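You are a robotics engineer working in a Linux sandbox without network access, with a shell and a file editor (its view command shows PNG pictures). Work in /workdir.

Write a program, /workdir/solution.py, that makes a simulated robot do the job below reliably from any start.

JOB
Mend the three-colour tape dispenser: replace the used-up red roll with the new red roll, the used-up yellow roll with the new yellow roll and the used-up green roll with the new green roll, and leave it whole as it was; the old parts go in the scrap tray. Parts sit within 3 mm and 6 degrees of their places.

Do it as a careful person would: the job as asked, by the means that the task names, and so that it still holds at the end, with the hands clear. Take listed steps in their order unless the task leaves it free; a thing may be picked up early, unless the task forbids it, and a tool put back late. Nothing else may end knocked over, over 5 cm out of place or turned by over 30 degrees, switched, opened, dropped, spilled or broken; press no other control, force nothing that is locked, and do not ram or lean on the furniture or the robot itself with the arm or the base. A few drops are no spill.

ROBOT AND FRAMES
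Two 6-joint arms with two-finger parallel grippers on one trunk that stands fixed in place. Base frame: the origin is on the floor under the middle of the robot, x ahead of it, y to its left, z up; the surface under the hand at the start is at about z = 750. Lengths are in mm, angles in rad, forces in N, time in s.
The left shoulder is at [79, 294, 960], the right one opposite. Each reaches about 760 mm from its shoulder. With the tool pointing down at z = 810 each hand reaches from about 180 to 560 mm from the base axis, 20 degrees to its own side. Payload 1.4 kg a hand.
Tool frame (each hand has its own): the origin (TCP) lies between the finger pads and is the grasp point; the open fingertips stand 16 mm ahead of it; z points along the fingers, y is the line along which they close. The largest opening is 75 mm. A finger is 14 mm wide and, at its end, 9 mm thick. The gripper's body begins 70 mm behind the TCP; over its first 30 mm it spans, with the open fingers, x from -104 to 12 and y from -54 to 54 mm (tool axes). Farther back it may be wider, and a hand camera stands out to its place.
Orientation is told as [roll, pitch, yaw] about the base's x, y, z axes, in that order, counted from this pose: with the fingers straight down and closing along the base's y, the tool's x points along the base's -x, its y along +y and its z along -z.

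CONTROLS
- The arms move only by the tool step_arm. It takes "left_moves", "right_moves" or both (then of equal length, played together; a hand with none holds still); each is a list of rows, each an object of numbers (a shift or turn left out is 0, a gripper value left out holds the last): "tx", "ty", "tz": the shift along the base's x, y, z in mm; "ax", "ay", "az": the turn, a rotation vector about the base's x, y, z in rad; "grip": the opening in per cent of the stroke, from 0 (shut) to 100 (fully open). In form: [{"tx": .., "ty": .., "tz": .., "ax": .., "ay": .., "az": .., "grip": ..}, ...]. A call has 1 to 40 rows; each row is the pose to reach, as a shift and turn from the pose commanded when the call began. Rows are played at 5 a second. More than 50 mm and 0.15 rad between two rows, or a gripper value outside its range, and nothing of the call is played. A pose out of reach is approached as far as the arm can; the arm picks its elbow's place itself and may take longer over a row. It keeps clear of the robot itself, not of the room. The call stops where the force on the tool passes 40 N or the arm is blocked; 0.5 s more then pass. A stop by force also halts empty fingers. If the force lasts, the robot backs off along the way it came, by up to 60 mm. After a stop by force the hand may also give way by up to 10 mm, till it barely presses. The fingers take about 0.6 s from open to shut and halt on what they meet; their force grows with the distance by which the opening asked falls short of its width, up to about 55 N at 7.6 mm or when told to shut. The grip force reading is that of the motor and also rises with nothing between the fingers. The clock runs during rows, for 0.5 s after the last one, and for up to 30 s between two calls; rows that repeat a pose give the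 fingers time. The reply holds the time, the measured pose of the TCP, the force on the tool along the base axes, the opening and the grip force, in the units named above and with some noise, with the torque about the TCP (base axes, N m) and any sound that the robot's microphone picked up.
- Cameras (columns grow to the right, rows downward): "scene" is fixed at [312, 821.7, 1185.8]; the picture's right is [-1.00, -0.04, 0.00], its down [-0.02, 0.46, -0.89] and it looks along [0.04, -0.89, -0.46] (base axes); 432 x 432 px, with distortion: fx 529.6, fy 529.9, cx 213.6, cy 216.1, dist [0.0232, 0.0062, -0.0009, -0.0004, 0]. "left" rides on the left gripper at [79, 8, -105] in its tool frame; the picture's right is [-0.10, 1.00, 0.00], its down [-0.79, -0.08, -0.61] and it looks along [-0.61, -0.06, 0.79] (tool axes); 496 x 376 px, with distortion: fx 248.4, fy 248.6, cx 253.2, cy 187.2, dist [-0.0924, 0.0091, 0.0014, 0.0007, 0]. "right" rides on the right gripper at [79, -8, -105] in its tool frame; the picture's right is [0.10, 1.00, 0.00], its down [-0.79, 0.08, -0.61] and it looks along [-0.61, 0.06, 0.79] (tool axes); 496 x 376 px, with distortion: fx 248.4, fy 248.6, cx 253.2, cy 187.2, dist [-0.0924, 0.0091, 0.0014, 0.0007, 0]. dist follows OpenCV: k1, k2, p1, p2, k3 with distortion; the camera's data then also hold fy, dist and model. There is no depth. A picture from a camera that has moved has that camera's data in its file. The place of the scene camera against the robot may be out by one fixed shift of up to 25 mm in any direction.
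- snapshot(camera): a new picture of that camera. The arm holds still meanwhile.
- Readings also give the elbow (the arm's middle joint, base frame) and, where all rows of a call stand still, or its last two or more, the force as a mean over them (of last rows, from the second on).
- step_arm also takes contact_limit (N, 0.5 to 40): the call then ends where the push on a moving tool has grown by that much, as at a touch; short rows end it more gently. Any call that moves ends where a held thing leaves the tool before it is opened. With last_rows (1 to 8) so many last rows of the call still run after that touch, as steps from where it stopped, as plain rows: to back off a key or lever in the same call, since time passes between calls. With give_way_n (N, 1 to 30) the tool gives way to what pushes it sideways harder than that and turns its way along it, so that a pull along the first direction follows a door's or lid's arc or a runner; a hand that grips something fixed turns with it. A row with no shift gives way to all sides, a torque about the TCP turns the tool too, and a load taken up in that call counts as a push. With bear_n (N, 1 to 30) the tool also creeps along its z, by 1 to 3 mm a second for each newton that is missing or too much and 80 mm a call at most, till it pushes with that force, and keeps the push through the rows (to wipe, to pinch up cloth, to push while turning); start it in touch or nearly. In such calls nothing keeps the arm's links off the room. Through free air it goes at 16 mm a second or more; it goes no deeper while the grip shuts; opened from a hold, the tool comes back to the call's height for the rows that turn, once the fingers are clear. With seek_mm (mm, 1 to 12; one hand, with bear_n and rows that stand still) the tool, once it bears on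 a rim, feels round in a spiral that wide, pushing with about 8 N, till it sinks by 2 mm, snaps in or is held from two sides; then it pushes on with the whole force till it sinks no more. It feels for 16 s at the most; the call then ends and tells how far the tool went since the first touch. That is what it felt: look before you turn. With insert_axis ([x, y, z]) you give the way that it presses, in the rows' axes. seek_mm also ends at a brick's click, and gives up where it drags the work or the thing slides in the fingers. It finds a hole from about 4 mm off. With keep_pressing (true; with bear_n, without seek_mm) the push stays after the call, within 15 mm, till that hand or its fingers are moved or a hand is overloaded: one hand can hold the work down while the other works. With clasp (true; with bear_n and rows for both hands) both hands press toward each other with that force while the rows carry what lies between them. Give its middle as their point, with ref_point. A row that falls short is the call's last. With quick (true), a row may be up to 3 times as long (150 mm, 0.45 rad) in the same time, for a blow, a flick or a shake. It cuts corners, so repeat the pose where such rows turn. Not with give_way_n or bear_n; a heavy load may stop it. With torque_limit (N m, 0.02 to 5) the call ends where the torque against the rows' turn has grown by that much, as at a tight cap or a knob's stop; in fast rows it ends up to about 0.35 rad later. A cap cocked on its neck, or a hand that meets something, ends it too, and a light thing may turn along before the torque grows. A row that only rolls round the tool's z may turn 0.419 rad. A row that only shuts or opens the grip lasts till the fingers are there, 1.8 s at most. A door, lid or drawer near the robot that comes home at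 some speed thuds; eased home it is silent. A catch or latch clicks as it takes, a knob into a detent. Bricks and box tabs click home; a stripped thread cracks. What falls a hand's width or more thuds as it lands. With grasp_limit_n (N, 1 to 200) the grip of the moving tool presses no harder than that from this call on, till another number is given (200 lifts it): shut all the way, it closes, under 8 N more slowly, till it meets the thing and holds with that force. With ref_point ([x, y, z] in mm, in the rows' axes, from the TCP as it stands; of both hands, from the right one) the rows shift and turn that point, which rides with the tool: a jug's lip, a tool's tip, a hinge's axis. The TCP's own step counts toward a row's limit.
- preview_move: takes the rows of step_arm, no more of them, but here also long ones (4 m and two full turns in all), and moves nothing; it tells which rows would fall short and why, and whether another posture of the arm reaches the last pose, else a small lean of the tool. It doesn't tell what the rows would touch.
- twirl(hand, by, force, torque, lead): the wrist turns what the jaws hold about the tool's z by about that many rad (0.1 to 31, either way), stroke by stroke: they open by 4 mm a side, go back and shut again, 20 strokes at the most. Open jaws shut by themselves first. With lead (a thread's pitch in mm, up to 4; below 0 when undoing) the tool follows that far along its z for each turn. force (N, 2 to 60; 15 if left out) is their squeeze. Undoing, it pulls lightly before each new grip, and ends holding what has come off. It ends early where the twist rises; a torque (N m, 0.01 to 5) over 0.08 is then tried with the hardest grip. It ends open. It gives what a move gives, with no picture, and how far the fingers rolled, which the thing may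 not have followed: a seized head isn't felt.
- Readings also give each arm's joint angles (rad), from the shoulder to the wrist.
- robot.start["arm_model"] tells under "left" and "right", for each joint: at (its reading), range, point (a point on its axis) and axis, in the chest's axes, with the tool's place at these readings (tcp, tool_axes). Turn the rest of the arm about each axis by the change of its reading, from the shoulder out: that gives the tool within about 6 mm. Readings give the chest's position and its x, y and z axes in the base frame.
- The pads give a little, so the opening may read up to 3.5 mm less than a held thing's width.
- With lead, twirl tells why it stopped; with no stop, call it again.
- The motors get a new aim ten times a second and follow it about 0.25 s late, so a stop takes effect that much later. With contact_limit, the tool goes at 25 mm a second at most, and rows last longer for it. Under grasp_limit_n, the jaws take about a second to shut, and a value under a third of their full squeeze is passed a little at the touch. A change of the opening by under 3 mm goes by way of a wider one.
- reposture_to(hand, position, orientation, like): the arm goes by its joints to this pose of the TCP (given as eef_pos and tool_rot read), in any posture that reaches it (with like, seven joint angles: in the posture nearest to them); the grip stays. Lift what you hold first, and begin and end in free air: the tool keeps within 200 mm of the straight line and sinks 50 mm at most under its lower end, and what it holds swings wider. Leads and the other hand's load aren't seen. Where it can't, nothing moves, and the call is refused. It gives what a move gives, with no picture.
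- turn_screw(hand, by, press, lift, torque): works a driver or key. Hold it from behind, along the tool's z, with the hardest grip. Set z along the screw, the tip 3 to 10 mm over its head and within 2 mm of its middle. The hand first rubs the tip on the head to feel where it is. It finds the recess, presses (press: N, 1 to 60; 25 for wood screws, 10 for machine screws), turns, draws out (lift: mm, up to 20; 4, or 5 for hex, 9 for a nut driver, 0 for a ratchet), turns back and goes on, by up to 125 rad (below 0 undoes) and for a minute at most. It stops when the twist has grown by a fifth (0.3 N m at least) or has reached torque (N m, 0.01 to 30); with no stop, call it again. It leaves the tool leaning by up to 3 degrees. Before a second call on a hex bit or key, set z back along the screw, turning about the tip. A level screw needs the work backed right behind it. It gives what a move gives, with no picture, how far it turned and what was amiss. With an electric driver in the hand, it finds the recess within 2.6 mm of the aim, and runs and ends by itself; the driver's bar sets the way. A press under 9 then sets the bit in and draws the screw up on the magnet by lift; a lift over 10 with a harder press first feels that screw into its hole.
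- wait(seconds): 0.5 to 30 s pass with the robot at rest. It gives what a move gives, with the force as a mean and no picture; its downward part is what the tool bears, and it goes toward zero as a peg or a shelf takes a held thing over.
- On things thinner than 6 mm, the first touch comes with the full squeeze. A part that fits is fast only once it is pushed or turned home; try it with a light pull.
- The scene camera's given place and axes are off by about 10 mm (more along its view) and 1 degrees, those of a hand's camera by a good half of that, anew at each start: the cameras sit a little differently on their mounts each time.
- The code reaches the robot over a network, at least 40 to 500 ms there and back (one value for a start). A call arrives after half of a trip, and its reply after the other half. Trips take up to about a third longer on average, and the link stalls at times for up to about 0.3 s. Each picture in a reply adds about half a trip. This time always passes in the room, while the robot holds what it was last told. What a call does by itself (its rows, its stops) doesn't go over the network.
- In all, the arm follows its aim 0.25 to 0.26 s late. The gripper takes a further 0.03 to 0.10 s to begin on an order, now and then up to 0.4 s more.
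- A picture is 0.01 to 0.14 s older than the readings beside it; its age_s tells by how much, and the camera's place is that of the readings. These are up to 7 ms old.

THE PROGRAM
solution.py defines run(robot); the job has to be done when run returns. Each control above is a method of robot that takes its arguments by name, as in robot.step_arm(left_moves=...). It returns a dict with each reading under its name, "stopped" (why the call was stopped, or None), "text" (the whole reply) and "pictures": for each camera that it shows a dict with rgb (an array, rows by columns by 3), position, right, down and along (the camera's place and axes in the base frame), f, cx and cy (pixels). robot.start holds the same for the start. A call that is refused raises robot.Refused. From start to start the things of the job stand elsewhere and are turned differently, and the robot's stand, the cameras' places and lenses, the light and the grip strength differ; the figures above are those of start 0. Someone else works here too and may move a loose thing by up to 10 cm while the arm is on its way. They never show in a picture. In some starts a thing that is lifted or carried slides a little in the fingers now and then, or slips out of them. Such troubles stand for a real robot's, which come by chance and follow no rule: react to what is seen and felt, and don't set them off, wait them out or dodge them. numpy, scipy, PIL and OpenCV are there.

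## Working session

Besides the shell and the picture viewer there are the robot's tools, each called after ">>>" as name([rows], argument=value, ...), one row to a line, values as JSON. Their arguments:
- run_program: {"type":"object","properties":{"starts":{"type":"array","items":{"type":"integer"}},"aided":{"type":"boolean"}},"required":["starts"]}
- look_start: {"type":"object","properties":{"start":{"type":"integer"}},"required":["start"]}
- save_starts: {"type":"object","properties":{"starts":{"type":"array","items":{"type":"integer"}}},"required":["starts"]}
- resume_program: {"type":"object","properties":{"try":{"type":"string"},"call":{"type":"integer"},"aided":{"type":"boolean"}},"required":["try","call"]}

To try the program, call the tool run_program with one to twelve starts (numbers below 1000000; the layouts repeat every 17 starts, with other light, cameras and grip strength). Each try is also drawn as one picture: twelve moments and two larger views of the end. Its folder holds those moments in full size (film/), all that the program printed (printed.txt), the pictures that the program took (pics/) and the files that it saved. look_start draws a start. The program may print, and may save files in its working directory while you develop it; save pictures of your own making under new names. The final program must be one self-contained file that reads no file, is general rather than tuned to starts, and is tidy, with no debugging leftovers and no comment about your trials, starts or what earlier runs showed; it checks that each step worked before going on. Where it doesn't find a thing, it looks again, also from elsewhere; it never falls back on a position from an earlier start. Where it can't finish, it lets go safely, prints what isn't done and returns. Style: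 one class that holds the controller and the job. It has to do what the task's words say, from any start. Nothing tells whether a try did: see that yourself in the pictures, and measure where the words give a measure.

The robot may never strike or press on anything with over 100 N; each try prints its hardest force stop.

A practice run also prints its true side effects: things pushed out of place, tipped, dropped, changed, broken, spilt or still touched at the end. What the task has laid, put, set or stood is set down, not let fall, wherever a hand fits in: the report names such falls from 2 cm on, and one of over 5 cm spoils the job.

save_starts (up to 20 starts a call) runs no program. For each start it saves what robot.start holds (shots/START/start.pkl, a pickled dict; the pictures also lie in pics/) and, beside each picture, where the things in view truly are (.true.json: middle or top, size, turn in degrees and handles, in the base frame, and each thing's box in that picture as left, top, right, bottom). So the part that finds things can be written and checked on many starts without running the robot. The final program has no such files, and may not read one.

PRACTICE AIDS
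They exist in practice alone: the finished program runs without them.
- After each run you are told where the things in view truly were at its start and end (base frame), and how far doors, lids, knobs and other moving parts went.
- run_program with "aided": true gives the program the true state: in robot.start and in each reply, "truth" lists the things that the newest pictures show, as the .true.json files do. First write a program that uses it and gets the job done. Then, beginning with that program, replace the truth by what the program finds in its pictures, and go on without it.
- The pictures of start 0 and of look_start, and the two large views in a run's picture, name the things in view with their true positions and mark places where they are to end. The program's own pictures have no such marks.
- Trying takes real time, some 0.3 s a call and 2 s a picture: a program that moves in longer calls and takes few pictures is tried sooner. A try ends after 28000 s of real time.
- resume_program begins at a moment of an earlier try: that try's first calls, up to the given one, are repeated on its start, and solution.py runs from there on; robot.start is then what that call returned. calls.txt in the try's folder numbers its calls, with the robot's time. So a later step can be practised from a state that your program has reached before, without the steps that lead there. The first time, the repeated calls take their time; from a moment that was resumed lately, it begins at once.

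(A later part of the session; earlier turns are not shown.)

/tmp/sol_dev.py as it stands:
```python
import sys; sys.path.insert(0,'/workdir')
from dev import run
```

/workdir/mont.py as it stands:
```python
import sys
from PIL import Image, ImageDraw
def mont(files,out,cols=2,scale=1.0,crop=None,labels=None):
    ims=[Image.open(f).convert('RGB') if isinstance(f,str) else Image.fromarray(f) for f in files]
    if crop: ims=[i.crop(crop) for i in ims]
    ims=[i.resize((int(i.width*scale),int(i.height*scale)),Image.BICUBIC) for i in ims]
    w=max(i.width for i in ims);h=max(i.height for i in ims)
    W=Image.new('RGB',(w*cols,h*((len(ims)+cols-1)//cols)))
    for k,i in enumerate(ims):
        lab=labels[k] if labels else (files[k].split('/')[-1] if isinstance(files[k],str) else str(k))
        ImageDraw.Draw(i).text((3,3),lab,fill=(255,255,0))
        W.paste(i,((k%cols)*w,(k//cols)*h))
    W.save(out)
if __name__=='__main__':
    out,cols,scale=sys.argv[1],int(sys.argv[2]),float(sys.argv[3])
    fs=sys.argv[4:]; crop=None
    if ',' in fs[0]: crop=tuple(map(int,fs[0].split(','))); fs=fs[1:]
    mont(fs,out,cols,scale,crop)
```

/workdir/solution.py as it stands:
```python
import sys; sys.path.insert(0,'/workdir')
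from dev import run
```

>>> run_program(starts=[12,4,8,6,13,14], aided=true)

```text
start 12: the program ran to its end; ended at 257 s after 133 calls; force stops 0; side effects: none; picture: runs/017_start12/film.png
truly, at the start (base frame, mm): three-colour tape dispenser middle [297.0, 49.0, 778.0], turned -130.0 degrees; ribbed spindle middle [349.0, 76.0, 795.0], turned -135.0 degrees; ribbed spindle middle [314.0, 35.0, 795.0], turned -135.0 degrees; ribbed spindle middle [279.0, -7.0, 795.0], turned -135.0 degrees; red roll middle [232.0, -138.0, 759.0], turned -164.0 degrees; yellow roll middle [416.0, -126.0, 759.0], turned -4.0 degrees; green roll middle [324.0, -271.0, 763.0], turned -122.0 degrees; used-up red roll middle [349.0, 76.0, 795.0], turned 50.0 degrees; used-up yellow roll middle [314.0, 35.0, 795.0], turned 50.0 degrees; used-up green roll middle [279.0, -7.0, 795.0], turned 50.0 degrees; scrap top [415.0, 280.0, 754.0], turned -116.0 degrees; supply tray middle [307.0, -263.0, 756.0], turned -91.0 degrees; scrap tray middle [415.0, 280.0, 762.0], turned -116.0 degrees; clear tape roll middle [551.0, -172.0, 756.0], turned -90.0 degrees; empty tape core middle [572.0, -17.0, 787.0], turned 100.0 degrees; tape spindle middle [572.0, -13.0, 787.0], turned 90.0 degrees
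truly, at the end (base frame, mm): three-colour tape dispenser middle [297.0, 49.0, 778.0], turned -130.0 degrees; ribbed spindle middle [462.0, 256.0, 777.0], turned 97.0 degrees; ribbed spindle middle [442.0, 308.0, 768.0], turned 72.0 degrees; ribbed spindle middle [279.0, -7.0, 795.0], turned -40.0 degrees; red roll middle [442.0, -22.0, 759.0], turned 131.0 degrees; yellow roll middle [416.0, -126.0, 759.0], turned -4.0 degrees; used-up red roll middle [459.0, 257.0, 767.0], turned 95.0 degrees; used-up yellow roll middle [367.0, 301.0, 763.0], turned 98.0 degrees; used-up green roll middle [279.0, -7.0, 795.0], turned -40.0 degrees; scrap top [414.0, 280.0, 754.0], turned -116.0 degrees; scrap tray middle [414.0, 280.0, 762.0], turned -116.0 degrees; supply tray middle [307.0, -263.0, 756.0], turned -91.0 degrees; tape dispenser middle [562.0, -13.0, 776.0], turned -90.0 degrees; tape spindle middle [572.0, -13.0, 787.0], turned 90.0 degrees; empty tape core middle [572.0, -17.0, 787.0], turned 100.0 degrees; clear tape roll middle [551.0, -172.0, 756.0], turned -90.0 degrees
truly, parts that move: front right aerial turns from 0 (shut) to -75 (open) degrees: -16.2 at the start, -16.2 to -16.2 on the way, -16.2 at the end; right aerial turns from 0 (shut) to -75 (open) degrees: -5.1 at the start, -5.1 to -5.1 on the way, -5.1 at the end; tape end slides from 0 (shut) to 90 (open) mm: 0 at the start, 0 to 0 on the way, 0 at the end; router power button slides from 0 (shut) to 2 (open) mm: -0 at the start, -0 to -0 on the way, -0 at the end

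start 4: the program ran to its end; ended at 360 s after 195 calls; force stops 0; side effects: tp core2 was dropped, not set down; picture: runs/017_start4/film.png
truly, at the start (base frame, mm): three-colour tape dispenser middle [434.0, 32.0, 778.0], turned -83.0 degrees; ribbed spindle middle [450.0, 88.0, 795.0], turned -87.0 degrees; ribbed spindle middle [457.0, 35.0, 795.0], turned -87.0 degrees; ribbed spindle middle [464.0, -19.0, 795.0], turned -87.0 degrees; red roll middle [499.0, -121.0, 759.0], turned -4.0 degrees; yellow roll middle [331.0, -157.0, 759.0], turned -103.0 degrees; green roll middle [377.0, -328.0, 759.0], turned -12.0 degrees; used-up red roll middle [450.0, 88.0, 795.0], turned 98.0 degrees; used-up yellow roll middle [457.0, 35.0, 795.0], turned 98.0 degrees; used-up green roll middle [464.0, -19.0, 795.0], turned 98.0 degrees; scrap top [367.0, 261.0, 754.0], turned -108.0 degrees; supply tray middle [395.0, -240.0, 756.0], turned -90.0 degrees; scrap tray middle [367.0, 261.0, 762.0], turned -108.0 degrees; clear tape roll middle [601.0, -172.0, 756.0], turned -90.0 degrees; empty tape core middle [622.0, -17.0, 787.0], turned 100.0 degrees; tape spindle middle [622.0, -13.0, 787.0], turned 90.0 degrees
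truly, at the end (base frame, mm): three-colour tape dispenser middle [434.0, 32.0, 778.0], turned -83.0 degrees; ribbed spindle middle [387.0, 31.0, 820.0], turned 73.0 degrees; ribbed spindle middle [372.0, 169.0, 764.0], turned -148.0 degrees; ribbed spindle middle [459.0, -21.0, 781.0], turned 87.0 degrees; red roll middle [385.0, 31.0, 805.0], turned 105.0 degrees; yellow roll middle [331.0, -157.0, 759.0], turned -103.0 degrees; green roll middle [377.0, -328.0, 759.0], turned -12.0 degrees; used-up red roll middle [409.0, 248.0, 763.0], turned 89.0 degrees; used-up yellow roll middle [317.0, 279.0, 763.0], turned 53.0 degrees; used-up green roll middle [459.0, -21.0, 781.0], turned 87.0 degrees; scrap top [367.0, 261.0, 754.0], turned -108.0 degrees; scrap tray middle [367.0, 261.0, 762.0], turned -108.0 degrees; supply tray middle [395.0, -240.0, 756.0], turned -90.0 degrees; front right aerial middle [670.0, 353.0, 820.0], turned to -16.2 degrees (shut 0.0, open -75.0); clear tape roll middle [601.0, -172.0, 756.0], turned -90.0 degrees; network plug middle [676.0, 429.0, 779.0], turned -99.0 degrees
truly, parts that move: front right aerial turns from 0 (shut) to -75 (open) degrees: -16.2 at the start, -16.2 to -16.2 on the way, -16.2 at the end; stapler arm turns from 0 (shut) to 9 (open) degrees: -0 at the start, -0 to -0 on the way, -0 at the end; tape end slides from 0 (shut) to 90 (open) mm: 0 at the start, 0 to 0 on the way, 0 at the end

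start 8: the program ran to its end; ended at 357 s after 171 calls; force stops 0; side effects: tp core2 was dropped, not set down; picture: runs/017_start8/film.png
truly, at the start (base frame, mm): three-colour tape dispenser middle [368.0, -16.0, 778.0], turned -83.0 degrees; ribbed spindle middle [385.0, 41.0, 795.0], turned -88.0 degrees; ribbed spindle middle [391.0, -13.0, 795.0], turned -88.0 degrees; ribbed spindle middle [397.0, -67.0, 795.0], turned -88.0 degrees; red roll middle [509.0, -103.0, 759.0], turned 161.0 degrees; yellow roll middle [281.0, -198.0, 759.0], turned -76.0 degrees; green roll middle [294.0, -375.0, 759.0], turned -82.0 degrees; used-up red roll middle [385.0, 41.0, 795.0], turned 97.0 degrees; used-up yellow roll middle [391.0, -13.0, 795.0], turned 97.0 degrees; used-up green roll middle [397.0, -67.0, 795.0], turned 97.0 degrees; scrap top [381.0, 207.0, 754.0], turned -98.0 degrees; scrap tray middle [381.0, 207.0, 762.0], turned -98.0 degrees; supply tray middle [395.0, -290.0, 756.0], turned -90.0 degrees; empty tape core middle [622.0, -67.0, 787.0], turned 100.0 degrees; tape spindle middle [622.0, -63.0, 787.0], turned 90.0 degrees; tape dispenser middle [612.0, -63.0, 776.0], turned -90.0 degrees
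truly, at the end (base frame, mm): three-colour tape dispenser middle [368.0, -16.0, 778.0], turned -83.0 degrees; ribbed spindle middle [324.0, 367.0, 769.0], turned 106.0 degrees; ribbed spindle middle [330.0, 216.0, 783.0], turned 81.0 degrees; ribbed spindle middle [320.0, 97.0, 767.0], turned 42.0 degrees; red roll middle [524.0, 12.0, 759.0], turned 133.0 degrees; yellow roll middle [281.0, -198.0, 759.0], turned -76.0 degrees; green roll middle [294.0, -375.0, 759.0], turned -82.0 degrees; used-up red roll middle [430.0, 199.0, 763.0], turned 81.0 degrees; used-up yellow roll middle [327.0, 216.0, 763.0], turned 81.0 degrees; used-up green roll middle [320.0, 97.0, 767.0], turned 42.0 degrees; scrap top [381.0, 207.0, 754.0], turned -98.0 degrees; supply tray middle [395.0, -290.0, 756.0], turned -90.0 degrees; scrap tray middle [381.0, 207.0, 762.0], turned -98.0 degrees; front right aerial middle [670.0, 303.0, 820.0], turned to -16.2 degrees (shut 0.0, open -75.0); clear tape roll middle [601.0, -222.0, 756.0], turned -90.0 degrees; empty tape core middle [622.0, -67.0, 787.0], turned 100.0 degrees
truly, parts that move: front right aerial turns from 0 (shut) to -75 (open) degrees: -16.2 at the start, -16.2 to -16.2 on the way, -16.2 at the end; tape end slides from 0 (shut) to 90 (open) mm: 0 at the start, 0 to 0 on the way, 0 at the end

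start 6: the program ran to its end; ended at 59 s after 23 calls; force stops 0; side effects: none; picture: runs/017_start6/film.png
truly, at the start (base frame, mm): three-colour tape dispenser middle [322.0, -61.0, 778.0], turned -74.0 degrees; ribbed spindle middle [329.0, -2.0, 795.0], turned -78.0 degrees; ribbed spindle middle [344.0, -54.0, 795.0], turned -78.0 degrees; ribbed spindle middle [359.0, -106.0, 795.0], turned -78.0 degrees; red roll middle [186.0, -455.0, 759.0], turned 172.0 degrees; yellow roll middle [328.0, -231.0, 759.0], turned -40.0 degrees; green roll middle [429.0, -230.0, 759.0], turned 2.0 degrees; used-up red roll middle [329.0, -2.0, 795.0], turned 107.0 degrees; used-up yellow roll middle [344.0, -54.0, 795.0], turned 107.0 degrees; used-up green roll middle [359.0, -106.0, 795.0], turned 107.0 degrees; scrap top [355.0, 173.0, 754.0], turned -81.0 degrees; supply tray middle [295.0, -340.0, 756.0], turned -90.0 degrees; scrap tray middle [355.0, 173.0, 762.0], turned -81.0 degrees; clear tape roll middle [501.0, -272.0, 756.0], turned -90.0 degrees; empty tape core middle [522.0, -117.0, 787.0], turned 100.0 degrees; tape dispenser middle [512.0, -113.0, 776.0], turned -90.0 degrees
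truly, at the end (base frame, mm): three-colour tape dispenser middle [322.0, -61.0, 778.0], turned -74.0 degrees; ribbed spindle middle [329.0, -2.0, 795.0], turned -78.0 degrees; ribbed spindle middle [344.0, -54.0, 795.0], turned -78.0 degrees; ribbed spindle middle [359.0, -106.0, 795.0], turned -78.0 degrees; red roll middle [186.0, -455.0, 759.0], turned 172.0 degrees; yellow roll middle [328.0, -231.0, 759.0], turned -40.0 degrees; green roll middle [429.0, -230.0, 759.0], turned 2.0 degrees; used-up red roll middle [329.0, -2.0, 795.0], turned 107.0 degrees; used-up yellow roll middle [344.0, -54.0, 795.0], turned 107.0 degrees; used-up green roll middle [359.0, -106.0, 795.0], turned 107.0 degrees; scrap top [355.0, 173.0, 754.0], turned -81.0 degrees; supply tray middle [295.0, -340.0, 756.0], turned -90.0 degrees; scrap tray middle [355.0, 173.0, 762.0], turned -81.0 degrees; clear tape roll middle [501.0, -272.0, 756.0], turned -90.0 degrees; front right aerial middle [570.0, 253.0, 820.0], turned to -16.2 degrees (shut 0.0, open -75.0); network plug middle [576.0, 329.0, 779.0], turned -99.0 degrees
truly, parts that move: front right aerial turns from 0 (shut) to -75 (open) degrees: -16.2 at the start, -16.2 to -16.2 on the way, -16.2 at the end; tape end slides from 0 (shut) to 90 (open) mm: 0 at the start, 0 to 0 on the way, 0 at the end

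start 13: the program ran to its end; ended at 281 s after 126 calls; force stops 0; side effects: tp scrap was pushed out of place; tp core1 is still touched; picture: runs/017_start13/film.png
truly, at the start (base frame, mm): three-colour tape dispenser middle [375.0, -9.0, 778.0], turned -128.0 degrees; ribbed spindle middle [426.0, 19.0, 795.0], turned -132.0 degrees; ribbed spindle middle [393.0, -23.0, 795.0], turned -132.0 degrees; ribbed spindle middle [360.0, -66.0, 795.0], turned -132.0 degrees; red roll middle [476.0, -284.0, 763.0], turned -52.0 degrees; yellow roll middle [340.0, -404.0, 759.0], turned 141.0 degrees; green roll middle [263.0, -193.0, 759.0], turned 84.0 degrees; used-up red roll middle [426.0, 19.0, 795.0], turned 53.0 degrees; used-up yellow roll middle [393.0, -23.0, 795.0], turned 53.0 degrees; used-up green roll middle [360.0, -66.0, 795.0], turned 53.0 degrees; scrap top [388.0, 237.0, 754.0], turned -85.0 degrees; supply tray middle [395.0, -290.0, 756.0], turned -90.0 degrees; scrap tray middle [388.0, 237.0, 762.0], turned -85.0 degrees; clear tape roll middle [601.0, -222.0, 756.0], turned -90.0 degrees; empty tape core middle [622.0, -67.0, 787.0], turned 100.0 degrees; tape spindle middle [622.0, -63.0, 787.0], turned 90.0 degrees
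truly, at the end (base frame, mm): three-colour tape dispenser middle [375.0, -9.0, 778.0], turned -128.0 degrees; ribbed spindle middle [274.0, 243.0, 770.0], turned 75.0 degrees; ribbed spindle middle [338.0, 329.0, 953.0], turned 107.0 degrees; ribbed spindle middle [391.0, -90.0, 781.0], turned 39.0 degrees; red roll middle [274.0, 95.0, 759.0], turned 88.0 degrees; yellow roll middle [340.0, -404.0, 759.0], turned 141.0 degrees; green roll middle [263.0, -193.0, 759.0], turned 84.0 degrees; used-up red roll middle [265.0, 245.0, 771.0], turned 76.0 degrees; used-up yellow roll middle [338.0, 329.0, 953.0], turned 107.0 degrees; used-up green roll middle [391.0, -90.0, 781.0], turned 39.0 degrees; scrap top [288.0, 251.0, 754.0], turned -88.0 degrees; scrap tray middle [288.0, 251.0, 762.0], turned -88.0 degrees; supply tray middle [395.0, -290.0, 756.0], turned -90.0 degrees; front right aerial middle [670.0, 303.0, 820.0], turned to -16.2 degrees (shut 0.0, open -75.0); clear tape roll middle [601.0, -222.0, 756.0], turned -90.0 degrees; network plug middle [676.0, 379.0, 779.0], turned -99.0 degrees
truly, parts that move: front right aerial turns from 0 (shut) to -75 (open) degrees: -16.2 at the start, -16.2 to -16.2 on the way, -16.2 at the end; tape end slides from 0 (shut) to 90 (open) mm: 0 at the start, 0 to 0 on the way, 0 at the end; right aerial turns from 0 (shut) to -75 (open) degrees: -5.1 at the start, -5.1 to -5.1 on the way, -5.1 at the end

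start 14: the program ran to its end; ended at 249 s after 138 calls; force stops 0; side effects: none; picture: runs/017_start14/film.png
truly, at the start (base frame, mm): three-colour tape dispenser middle [462.0, -36.0, 778.0], turned -58.0 degrees; ribbed spindle middle [453.0, 22.0, 795.0], turned -62.0 degrees; ribbed spindle middle [482.0, -24.0, 795.0], turned -62.0 degrees; ribbed spindle middle [510.0, -70.0, 795.0], turned -62.0 degrees; red roll middle [418.0, -298.0, 763.0], turned -85.0 degrees; yellow roll middle [486.0, -375.0, 759.0], turned 50.0 degrees; green roll middle [505.0, -274.0, 763.0], turned 25.0 degrees; used-up red roll middle [453.0, 22.0, 795.0], turned 123.0 degrees; used-up yellow roll middle [482.0, -24.0, 795.0], turned 123.0 degrees; used-up green roll middle [510.0, -70.0, 795.0], turned 123.0 degrees; scrap top [411.0, 190.0, 754.0], turned -98.0 degrees; supply tray middle [418.0, -297.0, 756.0], turned -85.0 degrees; scrap tray middle [411.0, 190.0, 762.0], turned -98.0 degrees; clear tape roll middle [651.0, -222.0, 756.0], turned -90.0 degrees; empty tape core middle [672.0, -67.0, 787.0], turned 100.0 degrees; tape spindle middle [672.0, -63.0, 787.0], turned 90.0 degrees
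truly, at the end (base frame, mm): three-colour tape dispenser middle [462.0, -36.0, 778.0], turned -58.0 degrees; ribbed spindle middle [380.0, 362.0, 764.0], turned 128.0 degrees; ribbed spindle middle [356.0, 198.0, 778.0], turned 72.0 degrees; ribbed spindle middle [510.0, -70.0, 795.0], turned 28.0 degrees; red roll middle [355.0, -145.0, 759.0], turned 5.0 degrees; yellow roll middle [486.0, -375.0, 759.0], turned 50.0 degrees; green roll middle [506.0, -274.0, 763.0], turned 25.0 degrees; used-up red roll middle [453.0, 185.0, 763.0], turned 79.0 degrees; used-up yellow roll middle [357.0, 198.0, 763.0], turned 72.0 degrees; used-up green roll middle [510.0, -70.0, 795.0], turned 54.0 degrees; scrap top [410.0, 190.0, 754.0], turned -98.0 degrees; scrap tray middle [410.0, 190.0, 762.0], turned -98.0 degrees; supply tray middle [418.0, -297.0, 756.0], turned -85.0 degrees; front right aerial middle [720.0, 303.0, 820.0], turned to -16.2 degrees (shut 0.0, open -75.0); clear tape roll middle [651.0, -222.0, 756.0], turned -90.0 degrees; tape dispenser middle [662.0, -63.0, 776.0], turned -90.0 degrees
truly, parts that move: front right aerial turns from 0 (shut) to -75 (open) degrees: -16.2 at the start, -16.2 to -16.2 on the way, -16.2 at the end; tape end slides from 0 (shut) to 90 (open) mm: 0 at the start, 0 to 0 on the way, 0 at the end
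```

```bash
cd /workdir && cp /tmp/sol_dev.py solution.py; for s in 12 4 8 6 13 14; do echo "#### $s"; grep  "CASE\|DROP\|NATURAL\|Error\|VIEW" runs/017_start$s/log.txt | awk '/VIEW/{if(v++)next} !/VIEW/{v=0} 1' | cut -c1-250; done
```

```text
#### 12
[24 t55] CASE A3
[77 t166] NATURAL a thing is not where it was
[77 t166] CASE A2
[122 t238] DROP spindle [356.1 282.3 845.9] -> None [([462.0, 256.0, 777.0], 162), ([442.0, 308.0, 768.0], 96)]
[123 t240] CASE A1
[133 t257] NATURAL the right hand closed to 37.8 mm on the used-up green roll
#### 4
[24 t57] CASE B3
[105 t205] DROP red roll [400.8  55.5 914.5] -> ([385.0, 31.0, 805.0], 5) [([387.0, 31.0, 820.0], 170)]
[108 t212] VIEW 108 [('ribbed sp', [387.0, 31.0, 820.0], 170), ('red roll', [385.0, 31.0, 805.0], 5)]
[116 t228] CASE B2
[163 t299] DROP spindle [326.1 156.7 911.2] -> None [([387.0, 31.0, 820.0], 170), ([372.0, 169.0, 764.0], 96)]
[166 t305] VIEW 166 [('ribbed sp', [387.0, 31.0, 820.0], 170), ('ribbed sp', [372.0, 169.0, 764.0], 96)]
[173 t318] CASE B1
[186 t337] DROP used-up green roll [475.7  -9.2 861.7] -> ([459.0, -21.0, 781.0], 90) [([387.0, 31.0, 820.0], 170), ([372.0, 169.0, 764.0], 96), ([459.0, -21.0, 781.0], 90)]
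[190 t348] VIEW 190 [('ribbed sp', [387.0, 31.0, 820.0], 170), ('ribbed sp', [372.0, 169.0, 764.0], 96), ('ribbed sp', [459.0, -21.0, 781.0], 90), ('used-up g', [459.0, -21.0, 781.0], 90)]
#### 8
[27 t68] CASE C3
[82 t195] NATURAL a place is out of the left arm's reach
[82 t195] CASE C2
[129 t275] DROP spindle [316.6 225.5 847.7] -> None [([324.0, 367.0, 769.0], 180), ([330.0, 216.0, 783.0], 163)]
[130 t278] CASE C1
[163 t335] DROP used-up green roll [424.5 162.  925.9] -> ([320.0, 97.0, 767.0], 90) [([324.0, 367.0, 769.0], 180), ([330.0, 216.0, 783.0], 163), ([320.0, 97.0, 767.0], 90)]
[166 t343] VIEW 166 [('ribbed sp', [324.0, 367.0, 769.0], 180), ('ribbed sp', [330.0, 216.0, 783.0], 163), ('ribbed sp', [320.0, 97.0, 767.0], 90), ('used-up g', [320.0, 97.0, 767.0], 90)]
#### 6
[23 t58] CASE A3
    try: say('CASE',f.__name__);f(c)
KeyError: 'red'
#### 13
[25 t61] CASE B3
[75 t182] NATURAL a thing is not where it was
[75 t182] CASE B2
[103 t233] NATURAL a thing is not where it was
[103 t233] CASE B1
[117 t256] DROP used-up green roll [360.  -57.8 857.6] -> ([391.0, -90.0, 781.0], 90) [([274.0, 243.0, 770.0], 86), ([336.0, 331.0, 947.0], 174), ([391.0, -90.0, 781.0], 90)]
[121 t267] VIEW 121 [('ribbed sp', [274.0, 243.0, 770.0], 86), ('ribbed sp', [338.0, -76.0, 904.0], 139), ('ribbed sp', [391.0, -90.0, 781.0], 90), ('used-up g', [391.0, -90.0, 781.0], 90)]
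#### 14
[26 t60] CASE C3
[98 t190] NATURAL the spindle does not go in
[98 t190] CASE C2
AttributeError: 'NoneType' object has no attribute 'grip'
```

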